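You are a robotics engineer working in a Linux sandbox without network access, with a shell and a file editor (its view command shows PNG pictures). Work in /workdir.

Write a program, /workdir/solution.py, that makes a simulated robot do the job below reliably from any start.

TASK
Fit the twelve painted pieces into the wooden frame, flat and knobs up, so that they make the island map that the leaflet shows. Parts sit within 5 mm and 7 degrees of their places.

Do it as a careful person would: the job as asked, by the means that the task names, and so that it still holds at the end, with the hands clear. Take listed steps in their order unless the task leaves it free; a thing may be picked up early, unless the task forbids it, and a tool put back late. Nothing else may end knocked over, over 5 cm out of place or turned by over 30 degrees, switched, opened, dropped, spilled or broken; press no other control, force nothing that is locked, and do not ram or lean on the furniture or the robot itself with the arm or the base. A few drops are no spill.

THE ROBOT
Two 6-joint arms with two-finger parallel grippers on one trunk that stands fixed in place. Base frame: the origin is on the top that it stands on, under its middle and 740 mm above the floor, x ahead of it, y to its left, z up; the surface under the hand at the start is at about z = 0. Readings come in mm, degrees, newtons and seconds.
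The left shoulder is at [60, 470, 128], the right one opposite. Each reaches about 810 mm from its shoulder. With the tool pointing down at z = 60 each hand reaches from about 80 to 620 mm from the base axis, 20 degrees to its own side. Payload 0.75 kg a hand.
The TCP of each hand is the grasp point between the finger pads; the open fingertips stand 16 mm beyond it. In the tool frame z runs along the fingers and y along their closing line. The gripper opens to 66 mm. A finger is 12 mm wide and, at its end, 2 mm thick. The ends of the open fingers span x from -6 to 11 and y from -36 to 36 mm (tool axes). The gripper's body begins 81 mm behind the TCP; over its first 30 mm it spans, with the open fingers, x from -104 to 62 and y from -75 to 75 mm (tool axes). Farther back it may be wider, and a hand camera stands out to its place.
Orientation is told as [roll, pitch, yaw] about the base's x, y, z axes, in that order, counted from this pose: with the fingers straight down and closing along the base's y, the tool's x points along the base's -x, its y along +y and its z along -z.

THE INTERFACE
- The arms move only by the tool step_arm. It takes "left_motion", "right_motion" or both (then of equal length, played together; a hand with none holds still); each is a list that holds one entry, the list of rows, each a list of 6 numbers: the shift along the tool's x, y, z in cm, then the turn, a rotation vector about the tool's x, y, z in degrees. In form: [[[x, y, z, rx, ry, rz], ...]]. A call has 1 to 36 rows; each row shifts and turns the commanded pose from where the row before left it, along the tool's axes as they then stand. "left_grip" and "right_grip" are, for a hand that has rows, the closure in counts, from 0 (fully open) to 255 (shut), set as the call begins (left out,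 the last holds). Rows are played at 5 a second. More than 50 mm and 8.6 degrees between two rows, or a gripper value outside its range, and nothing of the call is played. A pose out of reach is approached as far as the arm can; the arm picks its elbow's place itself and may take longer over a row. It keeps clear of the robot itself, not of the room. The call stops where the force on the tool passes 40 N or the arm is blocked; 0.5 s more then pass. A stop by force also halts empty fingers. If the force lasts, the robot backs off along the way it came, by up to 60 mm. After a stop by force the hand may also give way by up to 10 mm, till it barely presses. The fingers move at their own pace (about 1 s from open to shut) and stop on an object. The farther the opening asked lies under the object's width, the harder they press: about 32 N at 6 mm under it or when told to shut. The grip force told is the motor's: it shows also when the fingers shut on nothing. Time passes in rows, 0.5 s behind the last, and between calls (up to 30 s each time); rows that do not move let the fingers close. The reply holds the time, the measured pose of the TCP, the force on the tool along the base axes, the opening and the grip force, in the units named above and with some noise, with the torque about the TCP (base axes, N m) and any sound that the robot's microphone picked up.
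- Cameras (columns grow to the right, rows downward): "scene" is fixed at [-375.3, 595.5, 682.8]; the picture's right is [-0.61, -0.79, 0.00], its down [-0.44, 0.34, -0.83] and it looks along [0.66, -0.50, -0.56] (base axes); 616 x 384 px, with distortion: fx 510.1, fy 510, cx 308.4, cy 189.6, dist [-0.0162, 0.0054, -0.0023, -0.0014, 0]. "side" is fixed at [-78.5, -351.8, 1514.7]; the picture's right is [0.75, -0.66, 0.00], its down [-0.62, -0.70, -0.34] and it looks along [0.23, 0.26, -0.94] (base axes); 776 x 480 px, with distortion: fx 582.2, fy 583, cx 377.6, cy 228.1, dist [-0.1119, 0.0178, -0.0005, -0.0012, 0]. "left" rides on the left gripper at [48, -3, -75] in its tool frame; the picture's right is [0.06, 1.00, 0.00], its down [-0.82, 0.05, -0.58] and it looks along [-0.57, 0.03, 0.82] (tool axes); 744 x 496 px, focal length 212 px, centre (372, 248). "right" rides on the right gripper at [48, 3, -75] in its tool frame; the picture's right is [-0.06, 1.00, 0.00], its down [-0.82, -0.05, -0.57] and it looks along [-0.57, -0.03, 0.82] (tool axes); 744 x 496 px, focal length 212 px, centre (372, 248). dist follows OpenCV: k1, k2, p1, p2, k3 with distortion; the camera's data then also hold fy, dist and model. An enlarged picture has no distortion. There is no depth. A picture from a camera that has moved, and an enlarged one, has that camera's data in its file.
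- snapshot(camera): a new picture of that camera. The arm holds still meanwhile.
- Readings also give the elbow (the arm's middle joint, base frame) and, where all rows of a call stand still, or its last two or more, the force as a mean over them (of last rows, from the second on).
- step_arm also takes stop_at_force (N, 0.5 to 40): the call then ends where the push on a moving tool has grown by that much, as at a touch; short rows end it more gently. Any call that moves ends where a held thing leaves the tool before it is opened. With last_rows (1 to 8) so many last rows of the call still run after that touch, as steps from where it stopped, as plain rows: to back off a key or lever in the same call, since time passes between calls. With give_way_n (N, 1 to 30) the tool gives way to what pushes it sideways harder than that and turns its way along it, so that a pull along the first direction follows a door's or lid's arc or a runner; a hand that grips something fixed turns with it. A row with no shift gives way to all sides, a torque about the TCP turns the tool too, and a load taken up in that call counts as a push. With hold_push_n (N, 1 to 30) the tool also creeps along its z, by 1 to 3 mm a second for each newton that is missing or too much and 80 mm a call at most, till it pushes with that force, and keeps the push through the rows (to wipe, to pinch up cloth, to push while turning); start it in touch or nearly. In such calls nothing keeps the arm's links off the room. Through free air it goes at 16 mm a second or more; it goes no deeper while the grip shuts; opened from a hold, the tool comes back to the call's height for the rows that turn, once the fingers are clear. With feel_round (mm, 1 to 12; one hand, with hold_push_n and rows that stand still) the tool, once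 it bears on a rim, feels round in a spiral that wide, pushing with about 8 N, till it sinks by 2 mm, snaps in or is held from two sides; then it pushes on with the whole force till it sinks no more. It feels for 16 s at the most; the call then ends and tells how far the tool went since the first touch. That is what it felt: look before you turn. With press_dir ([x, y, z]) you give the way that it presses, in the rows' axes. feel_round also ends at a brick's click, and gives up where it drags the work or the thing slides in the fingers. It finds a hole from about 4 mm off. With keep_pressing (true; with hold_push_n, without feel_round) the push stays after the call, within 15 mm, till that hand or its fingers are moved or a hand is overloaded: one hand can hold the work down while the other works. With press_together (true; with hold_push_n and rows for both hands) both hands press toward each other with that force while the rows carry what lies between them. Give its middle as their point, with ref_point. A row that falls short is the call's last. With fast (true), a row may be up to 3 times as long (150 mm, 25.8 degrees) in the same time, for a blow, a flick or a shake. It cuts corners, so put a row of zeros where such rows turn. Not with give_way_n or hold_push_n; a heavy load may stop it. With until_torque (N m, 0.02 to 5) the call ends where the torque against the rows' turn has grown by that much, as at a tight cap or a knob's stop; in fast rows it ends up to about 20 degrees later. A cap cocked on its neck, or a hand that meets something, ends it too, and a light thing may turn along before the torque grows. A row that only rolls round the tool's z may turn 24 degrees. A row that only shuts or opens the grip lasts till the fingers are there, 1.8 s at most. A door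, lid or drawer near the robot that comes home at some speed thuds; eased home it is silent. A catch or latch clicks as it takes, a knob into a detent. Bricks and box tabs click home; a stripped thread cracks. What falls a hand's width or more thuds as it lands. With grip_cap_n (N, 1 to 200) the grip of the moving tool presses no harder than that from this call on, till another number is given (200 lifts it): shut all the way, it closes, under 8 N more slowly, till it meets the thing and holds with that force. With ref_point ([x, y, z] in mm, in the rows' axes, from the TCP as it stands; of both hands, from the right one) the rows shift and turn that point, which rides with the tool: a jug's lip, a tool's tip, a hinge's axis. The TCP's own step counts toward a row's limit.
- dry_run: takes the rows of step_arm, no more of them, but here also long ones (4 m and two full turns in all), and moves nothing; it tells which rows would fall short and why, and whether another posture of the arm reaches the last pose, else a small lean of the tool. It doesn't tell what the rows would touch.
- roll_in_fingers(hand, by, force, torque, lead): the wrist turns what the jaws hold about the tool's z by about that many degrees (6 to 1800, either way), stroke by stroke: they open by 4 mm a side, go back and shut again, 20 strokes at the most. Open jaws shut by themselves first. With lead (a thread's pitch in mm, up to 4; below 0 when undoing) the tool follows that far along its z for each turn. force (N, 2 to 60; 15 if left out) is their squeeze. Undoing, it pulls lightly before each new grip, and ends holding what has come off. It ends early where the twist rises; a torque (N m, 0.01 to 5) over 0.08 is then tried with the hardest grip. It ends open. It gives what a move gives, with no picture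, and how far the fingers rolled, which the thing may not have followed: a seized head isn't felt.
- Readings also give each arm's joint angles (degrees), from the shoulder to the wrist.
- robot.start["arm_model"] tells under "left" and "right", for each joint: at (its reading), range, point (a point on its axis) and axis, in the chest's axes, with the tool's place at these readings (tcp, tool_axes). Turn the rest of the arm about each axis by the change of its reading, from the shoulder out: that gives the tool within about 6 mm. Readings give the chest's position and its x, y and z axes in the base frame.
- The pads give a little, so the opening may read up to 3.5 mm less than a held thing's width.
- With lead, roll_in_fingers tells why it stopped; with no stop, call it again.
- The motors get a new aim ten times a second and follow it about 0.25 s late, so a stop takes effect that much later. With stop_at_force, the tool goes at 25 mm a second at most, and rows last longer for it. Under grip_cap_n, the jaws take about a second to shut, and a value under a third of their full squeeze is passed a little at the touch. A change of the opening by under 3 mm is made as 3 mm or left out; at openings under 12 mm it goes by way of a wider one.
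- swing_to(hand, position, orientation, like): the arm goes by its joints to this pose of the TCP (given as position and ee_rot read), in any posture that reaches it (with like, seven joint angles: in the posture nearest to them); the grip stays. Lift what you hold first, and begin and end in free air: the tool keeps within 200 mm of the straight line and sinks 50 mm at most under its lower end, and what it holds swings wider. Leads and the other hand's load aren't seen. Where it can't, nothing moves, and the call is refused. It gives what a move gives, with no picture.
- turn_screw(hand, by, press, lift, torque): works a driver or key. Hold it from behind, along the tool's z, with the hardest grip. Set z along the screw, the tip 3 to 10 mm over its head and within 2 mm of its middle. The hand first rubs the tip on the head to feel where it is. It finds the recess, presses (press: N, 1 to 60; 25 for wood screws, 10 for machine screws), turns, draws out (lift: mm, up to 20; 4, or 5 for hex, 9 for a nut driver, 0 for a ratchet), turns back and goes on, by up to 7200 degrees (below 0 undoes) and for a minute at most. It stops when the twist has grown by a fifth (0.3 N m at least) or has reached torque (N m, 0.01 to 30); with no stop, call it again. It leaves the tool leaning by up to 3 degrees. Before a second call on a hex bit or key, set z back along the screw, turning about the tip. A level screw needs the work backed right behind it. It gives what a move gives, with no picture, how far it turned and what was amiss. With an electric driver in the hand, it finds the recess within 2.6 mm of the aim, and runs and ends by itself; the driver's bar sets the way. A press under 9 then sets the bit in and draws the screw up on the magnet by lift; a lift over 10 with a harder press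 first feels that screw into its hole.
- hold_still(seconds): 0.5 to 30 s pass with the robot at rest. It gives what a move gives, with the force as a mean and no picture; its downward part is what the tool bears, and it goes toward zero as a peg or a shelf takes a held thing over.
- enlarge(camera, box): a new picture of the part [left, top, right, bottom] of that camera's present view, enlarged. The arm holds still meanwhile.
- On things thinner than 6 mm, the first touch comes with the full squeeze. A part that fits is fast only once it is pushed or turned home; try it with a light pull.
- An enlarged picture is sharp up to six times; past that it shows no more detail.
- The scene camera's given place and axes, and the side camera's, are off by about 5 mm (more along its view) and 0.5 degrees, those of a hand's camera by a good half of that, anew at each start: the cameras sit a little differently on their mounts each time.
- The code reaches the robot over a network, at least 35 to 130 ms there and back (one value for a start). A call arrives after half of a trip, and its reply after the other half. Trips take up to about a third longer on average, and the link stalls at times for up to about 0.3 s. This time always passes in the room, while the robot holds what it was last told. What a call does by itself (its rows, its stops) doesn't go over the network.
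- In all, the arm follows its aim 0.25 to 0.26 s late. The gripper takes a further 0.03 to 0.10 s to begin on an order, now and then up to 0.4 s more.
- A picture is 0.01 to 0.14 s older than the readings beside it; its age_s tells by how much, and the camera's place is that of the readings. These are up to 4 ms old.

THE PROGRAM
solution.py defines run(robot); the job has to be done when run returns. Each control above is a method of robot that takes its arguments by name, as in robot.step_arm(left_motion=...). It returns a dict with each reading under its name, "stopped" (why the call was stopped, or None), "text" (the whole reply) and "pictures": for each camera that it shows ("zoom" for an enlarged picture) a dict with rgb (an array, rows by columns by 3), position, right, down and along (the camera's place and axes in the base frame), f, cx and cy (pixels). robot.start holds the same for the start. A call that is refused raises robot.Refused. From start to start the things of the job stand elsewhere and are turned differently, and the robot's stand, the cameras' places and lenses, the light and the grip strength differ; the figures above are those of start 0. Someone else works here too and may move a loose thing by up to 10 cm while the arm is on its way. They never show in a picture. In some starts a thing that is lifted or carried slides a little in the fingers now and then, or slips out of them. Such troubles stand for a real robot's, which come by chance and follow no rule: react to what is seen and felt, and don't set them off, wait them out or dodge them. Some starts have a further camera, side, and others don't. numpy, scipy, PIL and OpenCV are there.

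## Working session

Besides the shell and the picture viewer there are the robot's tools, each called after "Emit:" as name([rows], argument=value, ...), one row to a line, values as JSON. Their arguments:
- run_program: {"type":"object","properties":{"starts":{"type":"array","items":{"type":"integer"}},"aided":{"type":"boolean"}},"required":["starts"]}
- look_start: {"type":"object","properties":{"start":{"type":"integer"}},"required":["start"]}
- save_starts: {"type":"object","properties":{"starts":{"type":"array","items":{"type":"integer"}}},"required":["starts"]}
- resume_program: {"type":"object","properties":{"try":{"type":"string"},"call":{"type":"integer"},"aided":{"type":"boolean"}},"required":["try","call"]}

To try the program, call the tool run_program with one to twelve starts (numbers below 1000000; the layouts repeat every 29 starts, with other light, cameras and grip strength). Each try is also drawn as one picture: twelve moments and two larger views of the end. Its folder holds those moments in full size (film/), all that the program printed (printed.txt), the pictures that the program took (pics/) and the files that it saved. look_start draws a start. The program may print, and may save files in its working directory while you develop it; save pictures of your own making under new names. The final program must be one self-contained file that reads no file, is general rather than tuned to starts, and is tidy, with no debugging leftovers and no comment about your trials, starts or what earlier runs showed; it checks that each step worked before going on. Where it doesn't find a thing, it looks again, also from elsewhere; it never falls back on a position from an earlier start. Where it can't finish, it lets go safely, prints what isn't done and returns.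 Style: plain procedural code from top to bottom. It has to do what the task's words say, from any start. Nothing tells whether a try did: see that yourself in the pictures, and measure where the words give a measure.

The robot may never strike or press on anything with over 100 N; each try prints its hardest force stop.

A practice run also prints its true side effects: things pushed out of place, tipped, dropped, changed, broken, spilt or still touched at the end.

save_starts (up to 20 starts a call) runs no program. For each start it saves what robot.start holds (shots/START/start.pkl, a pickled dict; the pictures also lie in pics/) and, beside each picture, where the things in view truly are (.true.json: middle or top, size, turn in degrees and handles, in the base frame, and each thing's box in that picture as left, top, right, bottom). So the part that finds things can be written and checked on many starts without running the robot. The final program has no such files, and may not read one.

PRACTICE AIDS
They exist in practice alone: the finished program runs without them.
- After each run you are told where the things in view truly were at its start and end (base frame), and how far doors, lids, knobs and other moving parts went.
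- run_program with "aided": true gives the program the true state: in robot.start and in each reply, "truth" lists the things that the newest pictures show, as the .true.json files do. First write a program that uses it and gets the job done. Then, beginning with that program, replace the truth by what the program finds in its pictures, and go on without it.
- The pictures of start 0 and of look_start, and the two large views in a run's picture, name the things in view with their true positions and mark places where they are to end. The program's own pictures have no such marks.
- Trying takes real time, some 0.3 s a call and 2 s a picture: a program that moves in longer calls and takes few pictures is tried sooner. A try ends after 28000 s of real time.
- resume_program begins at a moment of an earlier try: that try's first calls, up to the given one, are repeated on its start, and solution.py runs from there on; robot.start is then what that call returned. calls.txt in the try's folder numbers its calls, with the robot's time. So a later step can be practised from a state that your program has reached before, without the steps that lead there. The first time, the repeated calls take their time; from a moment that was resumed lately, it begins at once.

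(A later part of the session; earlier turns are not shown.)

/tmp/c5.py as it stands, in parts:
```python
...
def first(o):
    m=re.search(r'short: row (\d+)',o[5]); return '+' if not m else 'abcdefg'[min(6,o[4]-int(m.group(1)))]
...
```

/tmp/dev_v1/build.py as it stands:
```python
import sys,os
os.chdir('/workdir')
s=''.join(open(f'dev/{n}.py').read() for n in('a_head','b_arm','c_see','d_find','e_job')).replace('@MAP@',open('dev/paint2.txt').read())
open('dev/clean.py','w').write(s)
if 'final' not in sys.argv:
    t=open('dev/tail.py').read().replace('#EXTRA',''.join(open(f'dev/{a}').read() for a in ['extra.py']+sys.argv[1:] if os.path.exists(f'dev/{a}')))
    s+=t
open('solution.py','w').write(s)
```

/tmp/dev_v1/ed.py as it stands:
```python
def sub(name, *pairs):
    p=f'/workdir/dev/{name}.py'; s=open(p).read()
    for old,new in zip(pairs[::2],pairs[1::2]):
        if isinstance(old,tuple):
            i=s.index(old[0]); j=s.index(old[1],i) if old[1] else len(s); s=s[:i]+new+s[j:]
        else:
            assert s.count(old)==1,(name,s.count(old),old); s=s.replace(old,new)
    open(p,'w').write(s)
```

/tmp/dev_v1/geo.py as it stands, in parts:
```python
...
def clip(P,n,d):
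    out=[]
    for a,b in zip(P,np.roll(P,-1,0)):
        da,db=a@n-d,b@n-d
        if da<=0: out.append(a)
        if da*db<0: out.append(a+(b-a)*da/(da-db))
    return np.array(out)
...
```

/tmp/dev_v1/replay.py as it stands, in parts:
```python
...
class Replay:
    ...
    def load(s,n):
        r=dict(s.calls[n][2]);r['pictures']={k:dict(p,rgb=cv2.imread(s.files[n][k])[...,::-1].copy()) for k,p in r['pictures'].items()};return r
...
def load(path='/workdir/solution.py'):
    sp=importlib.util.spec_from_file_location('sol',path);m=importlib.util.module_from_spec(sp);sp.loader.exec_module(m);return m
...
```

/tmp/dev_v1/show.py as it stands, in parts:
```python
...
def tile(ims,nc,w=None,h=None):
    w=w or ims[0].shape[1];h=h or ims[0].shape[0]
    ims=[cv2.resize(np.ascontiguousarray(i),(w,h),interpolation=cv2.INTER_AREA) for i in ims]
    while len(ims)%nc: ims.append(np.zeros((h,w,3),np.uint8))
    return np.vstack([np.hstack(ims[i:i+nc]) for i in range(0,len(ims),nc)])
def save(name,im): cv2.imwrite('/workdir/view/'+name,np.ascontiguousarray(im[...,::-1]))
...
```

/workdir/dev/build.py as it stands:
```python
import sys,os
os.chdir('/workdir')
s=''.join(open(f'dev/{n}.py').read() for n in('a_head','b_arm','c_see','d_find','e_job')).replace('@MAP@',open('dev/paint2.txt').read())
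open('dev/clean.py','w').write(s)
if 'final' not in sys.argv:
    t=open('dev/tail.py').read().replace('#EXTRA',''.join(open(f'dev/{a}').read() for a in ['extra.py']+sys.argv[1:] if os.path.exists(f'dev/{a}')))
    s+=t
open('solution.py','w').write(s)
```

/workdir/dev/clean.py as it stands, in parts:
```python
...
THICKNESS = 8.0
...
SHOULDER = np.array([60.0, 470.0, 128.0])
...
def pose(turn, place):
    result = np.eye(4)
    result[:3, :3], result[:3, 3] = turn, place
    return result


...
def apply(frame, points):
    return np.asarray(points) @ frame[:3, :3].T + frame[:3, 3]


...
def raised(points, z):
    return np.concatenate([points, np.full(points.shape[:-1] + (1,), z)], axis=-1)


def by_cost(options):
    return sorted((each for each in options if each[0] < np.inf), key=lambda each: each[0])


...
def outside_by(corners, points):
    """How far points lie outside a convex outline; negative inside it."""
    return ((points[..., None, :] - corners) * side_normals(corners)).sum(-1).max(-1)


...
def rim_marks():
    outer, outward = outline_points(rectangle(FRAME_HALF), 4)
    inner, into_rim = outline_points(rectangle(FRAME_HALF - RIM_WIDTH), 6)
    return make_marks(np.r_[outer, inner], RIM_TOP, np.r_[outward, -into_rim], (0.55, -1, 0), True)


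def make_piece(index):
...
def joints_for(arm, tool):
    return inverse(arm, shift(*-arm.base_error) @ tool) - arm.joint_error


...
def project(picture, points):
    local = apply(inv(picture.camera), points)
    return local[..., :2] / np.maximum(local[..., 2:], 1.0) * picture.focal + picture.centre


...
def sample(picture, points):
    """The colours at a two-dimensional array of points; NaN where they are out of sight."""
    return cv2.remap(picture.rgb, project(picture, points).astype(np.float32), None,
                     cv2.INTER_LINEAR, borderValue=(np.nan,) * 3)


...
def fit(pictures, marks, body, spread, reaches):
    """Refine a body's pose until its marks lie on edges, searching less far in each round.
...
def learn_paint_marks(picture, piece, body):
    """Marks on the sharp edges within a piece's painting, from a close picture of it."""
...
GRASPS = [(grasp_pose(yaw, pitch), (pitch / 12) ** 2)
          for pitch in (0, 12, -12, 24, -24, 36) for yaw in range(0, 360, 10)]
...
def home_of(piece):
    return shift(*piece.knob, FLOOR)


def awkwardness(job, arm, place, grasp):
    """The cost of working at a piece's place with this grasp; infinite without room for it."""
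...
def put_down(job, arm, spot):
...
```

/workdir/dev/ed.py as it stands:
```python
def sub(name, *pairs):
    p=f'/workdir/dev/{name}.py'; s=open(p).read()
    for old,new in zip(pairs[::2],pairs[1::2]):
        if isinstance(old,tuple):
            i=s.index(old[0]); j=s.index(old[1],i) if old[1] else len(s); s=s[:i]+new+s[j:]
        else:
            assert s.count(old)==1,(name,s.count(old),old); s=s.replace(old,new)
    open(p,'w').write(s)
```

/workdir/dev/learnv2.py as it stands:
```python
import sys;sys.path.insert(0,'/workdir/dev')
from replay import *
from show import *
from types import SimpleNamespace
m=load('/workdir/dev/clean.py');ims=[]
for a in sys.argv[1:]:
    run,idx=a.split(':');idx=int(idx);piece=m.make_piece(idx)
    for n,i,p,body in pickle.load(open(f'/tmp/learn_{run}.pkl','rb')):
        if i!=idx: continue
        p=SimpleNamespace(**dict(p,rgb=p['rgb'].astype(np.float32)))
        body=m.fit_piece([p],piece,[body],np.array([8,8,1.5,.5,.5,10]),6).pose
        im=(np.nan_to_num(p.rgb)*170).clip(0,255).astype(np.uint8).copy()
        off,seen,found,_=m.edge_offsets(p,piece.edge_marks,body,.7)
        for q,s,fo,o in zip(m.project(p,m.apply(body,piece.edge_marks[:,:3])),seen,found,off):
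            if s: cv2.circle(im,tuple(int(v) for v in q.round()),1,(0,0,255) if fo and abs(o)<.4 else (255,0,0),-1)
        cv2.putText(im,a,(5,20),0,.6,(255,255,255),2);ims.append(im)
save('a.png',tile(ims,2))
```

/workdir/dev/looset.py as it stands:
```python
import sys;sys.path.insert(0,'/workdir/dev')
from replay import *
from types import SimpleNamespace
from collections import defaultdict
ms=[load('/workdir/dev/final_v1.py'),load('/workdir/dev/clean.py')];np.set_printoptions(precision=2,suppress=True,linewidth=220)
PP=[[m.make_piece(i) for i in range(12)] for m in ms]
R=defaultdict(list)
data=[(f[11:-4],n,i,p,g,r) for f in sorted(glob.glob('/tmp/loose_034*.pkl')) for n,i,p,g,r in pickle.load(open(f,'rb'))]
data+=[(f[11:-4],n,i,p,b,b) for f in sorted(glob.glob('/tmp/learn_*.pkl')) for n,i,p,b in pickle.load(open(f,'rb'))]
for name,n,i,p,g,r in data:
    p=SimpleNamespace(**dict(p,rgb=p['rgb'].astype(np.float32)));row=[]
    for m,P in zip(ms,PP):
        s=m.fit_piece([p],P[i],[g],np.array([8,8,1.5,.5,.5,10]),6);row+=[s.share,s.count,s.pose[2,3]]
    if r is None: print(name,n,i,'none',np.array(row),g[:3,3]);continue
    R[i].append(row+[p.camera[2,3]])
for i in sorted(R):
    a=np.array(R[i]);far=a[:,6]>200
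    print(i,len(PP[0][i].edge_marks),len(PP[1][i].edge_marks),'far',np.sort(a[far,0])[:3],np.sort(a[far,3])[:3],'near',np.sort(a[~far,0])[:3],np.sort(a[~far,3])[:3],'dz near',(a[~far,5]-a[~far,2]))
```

View /workdir/view/a.png

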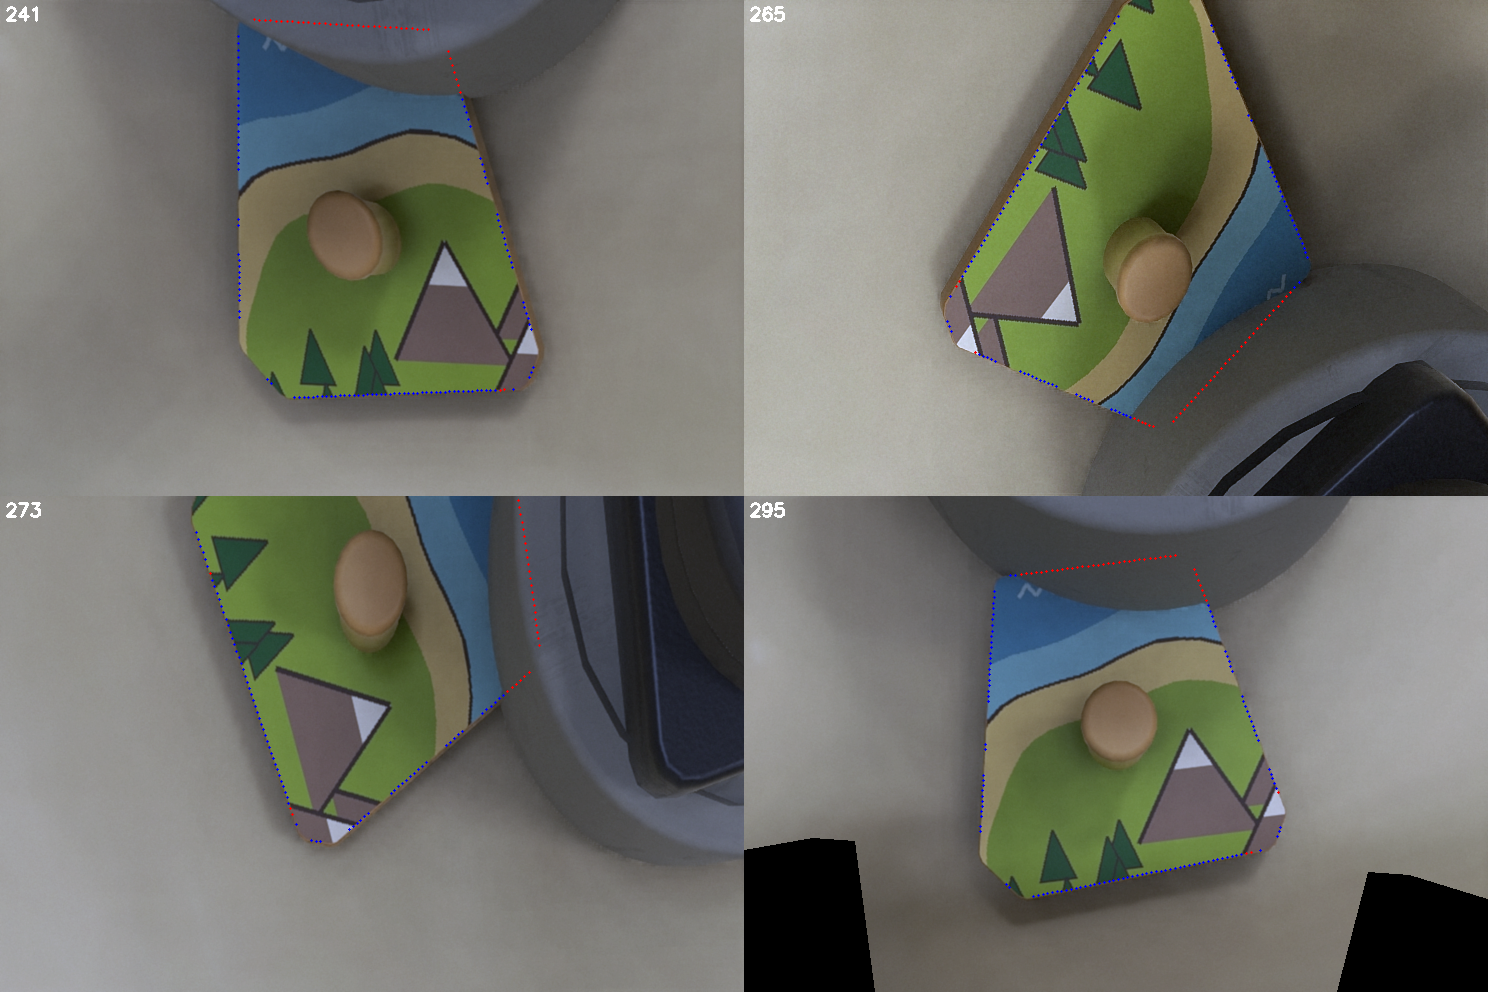

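```bash
cd /workdir && python3 - <<'E'
import sys;sys.path.insert(0,'dev')
from ed import sub
sub('a_head','''UPPER_ARM, FOREARM, HAND =''','''FEET = (((0, 0), 55), ((60, 470), 100), ((60, -470), 100))   # pole and arms: middle and radius
UPPER_ARM, FOREARM, HAND =''')
sub('c_see','''def edge_offsets(''','''def at_robot(points):
    """Whether points lie so near the pole or an arm's base that it may hide them."""
    return np.any([norm(points[..., :2] - foot, axis=-1) < radius for foot, radius in FEET], axis=0)


def edge_offsets(''',
'''    between = 0.5''','''    in_sight &= found | ~at_robot(apply(body, points))
    between = 0.5''',
'''    colours = sample(picture, apply(body, raised(points, THICKNESS)))
''','''    top = apply(body, raised(points, THICKNESS))
    colours = sample(picture, top)
''',
'''    usable = outside_by(piece.outline, points) < -2.5
''','''    usable = (outside_by(piece.outline, points) < -2.5) & ~at_robot(top)
''')
sub('e_job','''    for foot, distance in ((SHOULDER, 160), (SHOULDER * (1, -1, 1), 160), (np.zeros(3), 110)):
        out = place[:2, 3] - foot[:2]
        above[:2, 3] += out * max(distance / norm(out) - 1, 0)
''','''    for foot, radius in FEET:
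        out = place[:2, 3] - foot
        above[:2, 3] += out * max((radius + 60) / norm(out) - 1, 0)
''',
('def ranked_grasps','def tray_gaps'),'''def ranked_grasps(job, piece, fitting):
    """(cost, arm, grasp) for all ways to fit a piece or to pick it up, the best first. For
    fitting, the camera should be on the side of the frame's middle and the elbow well bent."""
    place, found = job.frame @ home_of(piece) if fitting else piece.pose, []
    for arm, (grasp, cost) in product(job.arms, GRASPS):
        cost += awkwardness(job, arm, place, grasp)
        cost += sum(3 for used in piece.failed_grasps if used[:3, 0] @ grasp[:3, 0] > 0.8)
        if fitting:
            cost += norm(piece.knob + 60 * grasp[:2, 0]) / 60
            cost += (max(75 - joints_for(arm, place @ grasp)[2], 0) / 12) ** 2
        found.append((cost, arm, grasp))
    return by_cost(found)


''',
'ranked_grasps(job, job.frame @ home_of(piece), piece)','ranked_grasps(job, piece, fitting=True)',
'ranked_grasps(job, piece.pose)[:45]','ranked_grasps(job, piece, fitting=False)[:45]',
'''            put_down(job, arm, spot)
    piece.failed_grasps.pop()''','''            put_down(job, arm, spot)
        piece.failed_grasps.pop()''')
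E
python3 dev/build.py; python3 dev/looset.py | cut -c1-150; python3 dev/learnv2.py 026_start38:2 026_start84:1; python3 - <<'E'
import sys;sys.path.insert(0,'/workdir/dev')
from replay import *
from types import SimpleNamespace
m=load('/workdir/dev/clean.py')
for run,idx in (('026_start38',2),('026_start84',1)):
    piece=m.make_piece(idx)
    for n,i,p,body in pickle.load(open(f'/tmp/learn_{run}.pkl','rb')):
        if i==idx:
            p=SimpleNamespace(**dict(p,rgb=p['rgb'].astype(np.float32)))
            w=m.apply(body,piece.edge_marks[:,:3]);c=m.sample(p,w[None])[0].max(-1)
            print(body[:3,3],(w[c<.55,:2]-(60,470*np.sign(body[1,3]))).round()[::3].tolist(),len(m.learn_paint_marks(p,piece,body)))
E
```

```text
034_start1017 94 6 none [ 0.23  9.   -0.01  0.12  9.   -0.01] [ 241. -279.    0.]
034_start1021 235 1 none [0.   0.   1.85 0.   0.   1.85] [98.12 57.56  1.85]
034_start1021 235 6 none [ 0.04  3.   -0.03  0.09  8.    0.13] [71.12 33.56  0.  ]
034_start1021 241 1 none [  0.66  83.     0.56   0.98 111.     0.69] [ 70. -12.   0.]
034_start1021 249 1 none [  0.67  84.     1.03   0.98 112.     1.24] [ 70. -12.   0.]
034_start1021 257 1 none [  0.67  84.     0.44   0.97 112.     0.58] [ 70. -15.   0.]
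034_start1021 265 1 none [  0.67  83.     1.73   0.97 111.     1.44] [ 70. -12.   0.]
034_start1021 273 1 none [ 0.66 60.    0.    0.96 75.    0.02] [ 70. -12.   0.]
034_start1021 281 1 none [  0.67  84.     0.92   0.98 112.     1.06] [ 70. -12.   0.]
034_start1021 295 1 none [  0.68  85.     0.5    0.97 112.     0.49] [ 71.47 -12.67   0.74]
034_start1021 295 1 none [  0.68  85.     0.36   0.97 112.     0.38] [ 71.47 -15.67   0.  ]
034_start1021 314 1 none [  0.67  84.     0.55   0.97 111.     0.68] [ 70. -15.   0.]
034_start1021 322 1 none [  0.69  86.     1.85   0.97 114.     1.51] [ 70. -12.   0.]
034_start1021 330 1 none [  0.69  86.     0.25   0.94 109.     0.27] [ 70. -12.   0.]
034_start1021 338 1 none [  0.69  86.     0.89   0.96 113.     0.98] [ 70. -12.   0.]
034_start1021 352 1 none [  0.68  85.     0.5    0.97 113.     0.48] [ 71.01 -12.88   0.77]
034_start1021 352 1 none [  0.69  86.     0.34   0.97 113.     0.37] [ 71.01 -12.88   0.  ]
034_start1021 371 1 none [  0.67  84.     0.48   0.96 110.     0.58] [ 70. -15.   0.]
034_start1021 379 1 none [  0.67  84.     1.56   0.96 112.     1.44] [ 70. -12.   0.]
034_start1021 387 1 none [  0.69  86.     0.28   0.94 110.     0.37] [ 70. -12.   0.]
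034_start1021 395 1 none [  0.69  86.     0.99   0.97 113.     1.12] [ 70. -12.   0.]
034_start1021 409 1 none [  0.68  85.     0.44   0.97 112.     0.43] [ 71.38 -12.67   0.6 ]
034_start1021 409 1 none [  0.68  85.     0.33   0.97 112.     0.34] [ 71.38 -12.67   0.  ]
0 154 169 far [0.9 0.9 0.9] [0.89 0.91 0.91] near [1. 1. 1.] [0.99 0.99 0.99] dz near [0.13 0.05 0.03 0.04 0.03 0.04 0.02 0.03 0.04]
1 125 153 far [0.87 0.9  0.9 ] [0.89 0.9  0.92] near [0.87 0.87 0.98] [0.88 0.89 0.94] dz near [ 0.05  0.03  0.04  0.05  0.02 -0.    0.01 -0.  ]
2 116 150 far [0.91 0.94 1.  ] [0.84 0.88 0.9 ] near [0.82 1.   1.  ] [0.82 0.97 0.97] dz near [-0.08 -0.07 -0.04  0.05 -0.03  0.01 -0.06 -0.04]
3 148 171 far [0.86 0.87 0.89] [0.85 0.86 0.88] near [1. 1. 1.] [0.98 0.98 0.98] dz near [0.04 0.02 0.04 0.02 0.03 0.   0.02 0.02]
4 166 178 far [0.85 0.9  0.9 ] [0.84 0.89 0.9 ] near [0.98 0.98 0.98] [0.97 0.97 0.98] dz near [0.01 0.02 0.04 0.03 0.05 0.04 0.01 0.04]
5 158 163 far [0.87 0.87 0.88] [0.86 0.87 0.87] near [0.94 0.94 0.94] [0.93 0.93 0.93] dz near [-0.   -0.   -0.02 -0.01 -0.01 -0.01 -0.   -0.01]
6 75 109 far [0.96 0.96 0.96] [0.9  0.91 0.94] near [0.96 0.96 0.96] [0.84 0.94 0.94] dz near [-0.49 -0.18 -0.14 -0.   -0.19 -1.87  0.05 -0.35]
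7 126 142 far [0.88 0.92 0.98] [0.87 0.89 0.92] near [0.99 1.   1.  ] [0.98 0.99 0.99] dz near [0.06 0.07 0.07 0.03 0.07 0.07 0.07 0.04]
8 175 191 far [0.91 0.97 0.98] [0.86 0.96 0.96] near [0.99 0.99 0.99] [0.99 0.99 0.99] dz near [0.02 0.04 0.04 0.02 0.03 0.02 0.01 0.03]
9 164 178 far [0.89 0.99 0.99] [0.89 0.99 0.99] near [0.99 0.99 0.99] [0.99 0.99 0.99] dz near [0.03 0.03 0.01 0.05 0.01 0.03 0.02 0.03]
10 169 180 far [0.9  0.95 0.99] [0.9  0.92 0.99] near [0.99 0.99 0.99] [0.99 0.99 0.99] dz near [0.01 0.02 0.01 0.01 0.03 0.02 0.01 0.01]
11 153 170 far [0.93 0.97 0.99] [0.93 0.93 0.97] near [1. 1. 1.] [0.99 0.99 1.  ] dz near [ 0.05 -0.01  0.03  0.04  0.04  0.04  0.05  0.04]
[  90.39810542 -339.59479342    0.93019739] [[16.0, 105.0], [17.0, 102.0], [17.0, 99.0], [18.0, 96.0], [23.0, 95.0], [25.0, 97.0], [28.0, 98.0], [30.0, 100.0], [36.0, 103.0]] 274
[ 95.7472367  344.41241433   0.69363403] [[41.0, -158.0], [43.0, -96.0], [40.0, -97.0], [38.0, -98.0], [35.0, -99.0], [32.0, -100.0]] 476
```

```bash
cd /workdir && python3 - <<'E'
import sys;sys.path.insert(0,'dev')
from ed import sub
sub('a_head','(((0, 0), 55), ((60, 470), 100), ((60, -470), 100))','(((0, 0), 60), ((60, 470), 110), ((60, -470), 110))')
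sub('e_job','(radius + 60)','(radius + 50)')
E
python3 dev/build.py; grep -n "tray\b\|CAUGHT\|plan\|dipped\|TROUBLE" runs/034_start1012/verbose.txt | sed -n '/plan 3/,/plan 4/p' | cut -c1-140; echo; grep -n "tray\b\|CAUGHT\|plan\|dipped\|TROUBLE" runs/034_start1016/verbose.txt | sed -n '/plan 8/,/plan 9/p' | cut -c1-140; ls runs/034_start1012 | head -20
```

```text
203:[316 326s] === plan 3 right (70, 24) bend 99 None
213:[336 338s] tray [202.82 -58.19  -0.02 -89.73   0.02]
214:[336 338s] piece in tray [-0.16 -0.53 43.69 -0.32  0.47]
218:[340 341s] tray [207.43 -57.82   0.78 -89.59   0.18]
219:[340 341s] piece in tray [ -1.59 -11.64  14.4   -0.55   0.68]
224:[345 345s] tray [208.72 -57.98   0.24 -89.41   0.28]
225:[345 345s] piece in tray [-2.63 -5.85 12.51 -0.46  0.84]
230:[350 348s] tray [209.5  -57.91   0.13 -89.27   0.31]
231:[350 348s] piece in tray [-3.24 -4.25 14.13  0.07  1.  ]
236:[356 352s] tray [207.68 -58.58  -0.26 -89.58   0.12]
237:[356 352s] piece in tray [-2.29 -1.71  4.99  1.09  4.74]
238:[356 352s] CAUGHT 19
242:[360 355s] tray [211.61 -57.81   0.52 -89.57   0.15]
243:[360 355s] piece in tray [-0.58 -5.39 15.74  0.87  3.77]
248:[365 358s] tray [213.41 -57.98   0.27 -89.68   0.1 ]
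249:[365 358s] piece in tray [-3.41 -5.99 14.38  0.38  1.06]
254:[369 361s] tray [214.15 -58.03   0.11 -89.66   0.08]
255:[369 361s] piece in tray [-2.46 -3.79 14.41  0.06  1.22]
260:[374 364s] tray [212.28 -58.56  -0.23 -89.75   0.07]
261:[374 364s] piece in tray [-1.48 -1.78  4.43  0.67  5.58]
262:[374 364s] CAUGHT 17
266:[378 368s] tray [215.39 -58.04   0.34 -89.78   0.05]
267:[378 368s] piece in tray [-1.19 -6.05 16.75  0.49  2.66]
272:[384 372s] tray [216.79 -58.37   0.19 -89.75   0.05]
273:[384 372s] piece in tray [-2.58 -4.09 14.47  0.19  1.47]
278:[391 377s] tray [216.02 -58.36  -0.1  -89.89   0.04]
279:[391 377s] piece in tray [-0.95 -2.08  5.03  3.11  4.83]
280:[391 377s] CAUGHT 16
284:[395 380s] tray [218.54 -58.15   0.24 -89.84   0.03]
285:[395 380s] piece in tray [-0.14 -6.15 15.19  0.42  4.02]
290:[401 384s] tray [219.61 -58.56   0.14 -89.88   0.04]
291:[401 384s] piece in tray [-3.37 -3.46 13.04  0.1   1.47]
296:[408 389s] tray [219.19 -58.35  -0.06 -89.81   0.03]
297:[408 389s] piece in tray [-1.61 -2.12  4.18  3.9   4.07]
298:[408 389s] CAUGHT 16
299:[408 389s] fit_in TROUBLE piece 4 of row 1 does not go into its gap
300:[408 389s] next_step TROUBLE piece 4 of row 1 does not go into its gap
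311:[440 413s] === plan 3 right (40, 0) bend 96 None
320:[461 426s] tray [203.89 -57.92   0.54 -89.73   0.13]
321:[461 426s] piece in tray [ 1.6   0.87 45.64 -0.21  0.19]
325:[465 429s] tray [203.83 -58.06   0.41 -89.86   0.13]
326:[465 429s] piece in tray [-2.87 -2.48 17.95 -0.3   0.45]
331:[469 432s] tray [204.04 -57.99   0.43 -89.94   0.06]
332:[469 432s] piece in tray [-2.85  0.16 15.25 -0.25  1.3 ]
337:[475 437s] tray [203.99 -58.02   0.47 -89.96   0.05]
338:[475 437s] piece in tray [-1.4  -0.68  4.13 -0.3   0.12]
339:[475 437s] dipped 13
342:[490 447s] tray [204.07 -58.12   0.19 -89.87   0.05]
346:[491 449s] === plan 4 right (170, 12) bend 72 None

406:[593 546s] === plan 8 right (140, 12) bend 65 None
416:[614 561s] tray [351.66 -60.69   0.19 -90.08   0.23]
417:[614 561s] piece in tray [-0.75 -1.78 45.06  0.38  0.35]
421:[618 565s] tray [351.47 -60.63   0.04 -90.14   0.18]
422:[618 565s] piece in tray [-1.05 -0.03 18.04  0.27  0.34]
427:[623 569s] tray [351.43 -60.87   0.   -90.16   0.13]
428:[623 569s] piece in tray [-1.26  0.83 14.7   0.06  0.11]
433:[629 574s] see_tray TROUBLE the frame is not where it was
434:[629 574s] see_work TROUBLE the frame is not where it was
435:[629 574s] dip_into_gap TROUBLE the frame is not where it was
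436:[629 574s] fit_in TROUBLE the frame is not where it was
437:[629 574s] next_step TROUBLE the frame is not where it was
445:[655 593s] tray [351.7  -61.31  -0.25 -90.04   0.19]
449:[658 595s] tray [351.78 -61.35  -0.34 -90.03   0.11]
453:[661 597s] tray [351.67 -61.24  -0.36 -90.01   0.08]
457:[664 598s] tray [351.75 -61.28  -0.41 -90.03   0.06]
461:[671 603s] tray [351.77 -61.21   0.15 -90.05   0.17]
465:[674 605s] tray [351.73 -61.22   0.12 -90.02   0.15]
469:[677 607s] tray [351.64 -61.29   0.21 -90.05   0.11]
473:[680 608s] tray [351.64 -61.27   0.15 -90.     0.12]
478:[681 610s] === plan 8 right (180, 12) bend 63 None
487:[702 624s] tray [351.48 -61.18  -0.19 -90.08   0.15]
488:[702 624s] piece in tray [-1.35 -0.31 47.41  0.39  0.43]
492:[706 627s] tray [351.3  -61.1   -0.16 -89.99   0.13]
493:[706 627s] piece in tray [-0.63  0.54 19.23  0.06  0.46]
498:[710 631s] tray [351.32 -61.27   0.07 -89.97   0.1 ]
499:[710 631s] piece in tray [-1.02  0.82 15.69  0.08  0.11]
504:[717 637s] tray [351.31 -61.34   0.04 -89.94   0.07]
505:[717 637s] piece in tray [-0.2   0.37  3.6   0.06  0.93]
506:[717 637s] dipped 14
509:[733 646s] tray [351.35 -61.19  -0.02 -90.13   0.21]
513:[736 650s] === plan 9 left (-120, -12) bend 53 None
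calls.pkl
calls.txt
film
film.png
pics
printed.txt
solution.py
verbose.txt
```

```bash
cd /workdir && cat > dev/trayv.py <<'E'
import sys;sys.path.insert(0,'/workdir/dev')
from replay import *
from show import *
from types import SimpleNamespace
m=load('/workdir/dev/clean.py');ims=[];np.set_printoptions(precision=2,suppress=True,linewidth=220)
for a in sys.argv[1:]:
    run,n=a.split(':')
    r=[r for r in pickle.load(open(f'/tmp/tray_{run}.pkl','rb')) if r['n']==int(n)][0]
    pics=[SimpleNamespace(**dict(p,rgb=p['rgb'].astype(np.float32))) for p in r['pics']]
    mk=m.rim_marks();s=m.fit(pics,mk,r['frame'],np.array([2,2,.7,.2,.2,.7]),(6,3.5,2,1.2));print(a,s.pose[:3,3],s.count,s.share,np.sqrt(np.diag(s.covariance)))
    for p in pics:
        im=(np.nan_to_num(p.rgb)*170).clip(0,255).astype(np.uint8).copy()
        off,seen,found,_=m.edge_offsets(p,mk,s.pose,1.2)
        for q,sn,fo,o in zip(m.project(p,m.apply(s.pose,mk[:,:3])),seen,found,off):
            if sn: cv2.circle(im,tuple(int(v) for v in q.round()),1,(0,0,255) if fo and abs(o)<.4 else (255,0,0),-1)
        cv2.putText(im,a,(5,20),0,.6,(255,255,255),2);ims.append(im)
save('a.png',tile(ims,2))
E
python3 dev/trayv.py 034_start1012:340 034_start1016:629
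```

```text
034_start1012:340 [207.43 -57.83   0.78] 205 0.7118055555555556 [0.56 0.93 0.61 0.19 0.19 0.22]
034_start1016:629 [351.52 -60.29   0.04] 49 0.5157894736842106 [1.02 0.31 0.49 0.18 0.2  0.46]
```

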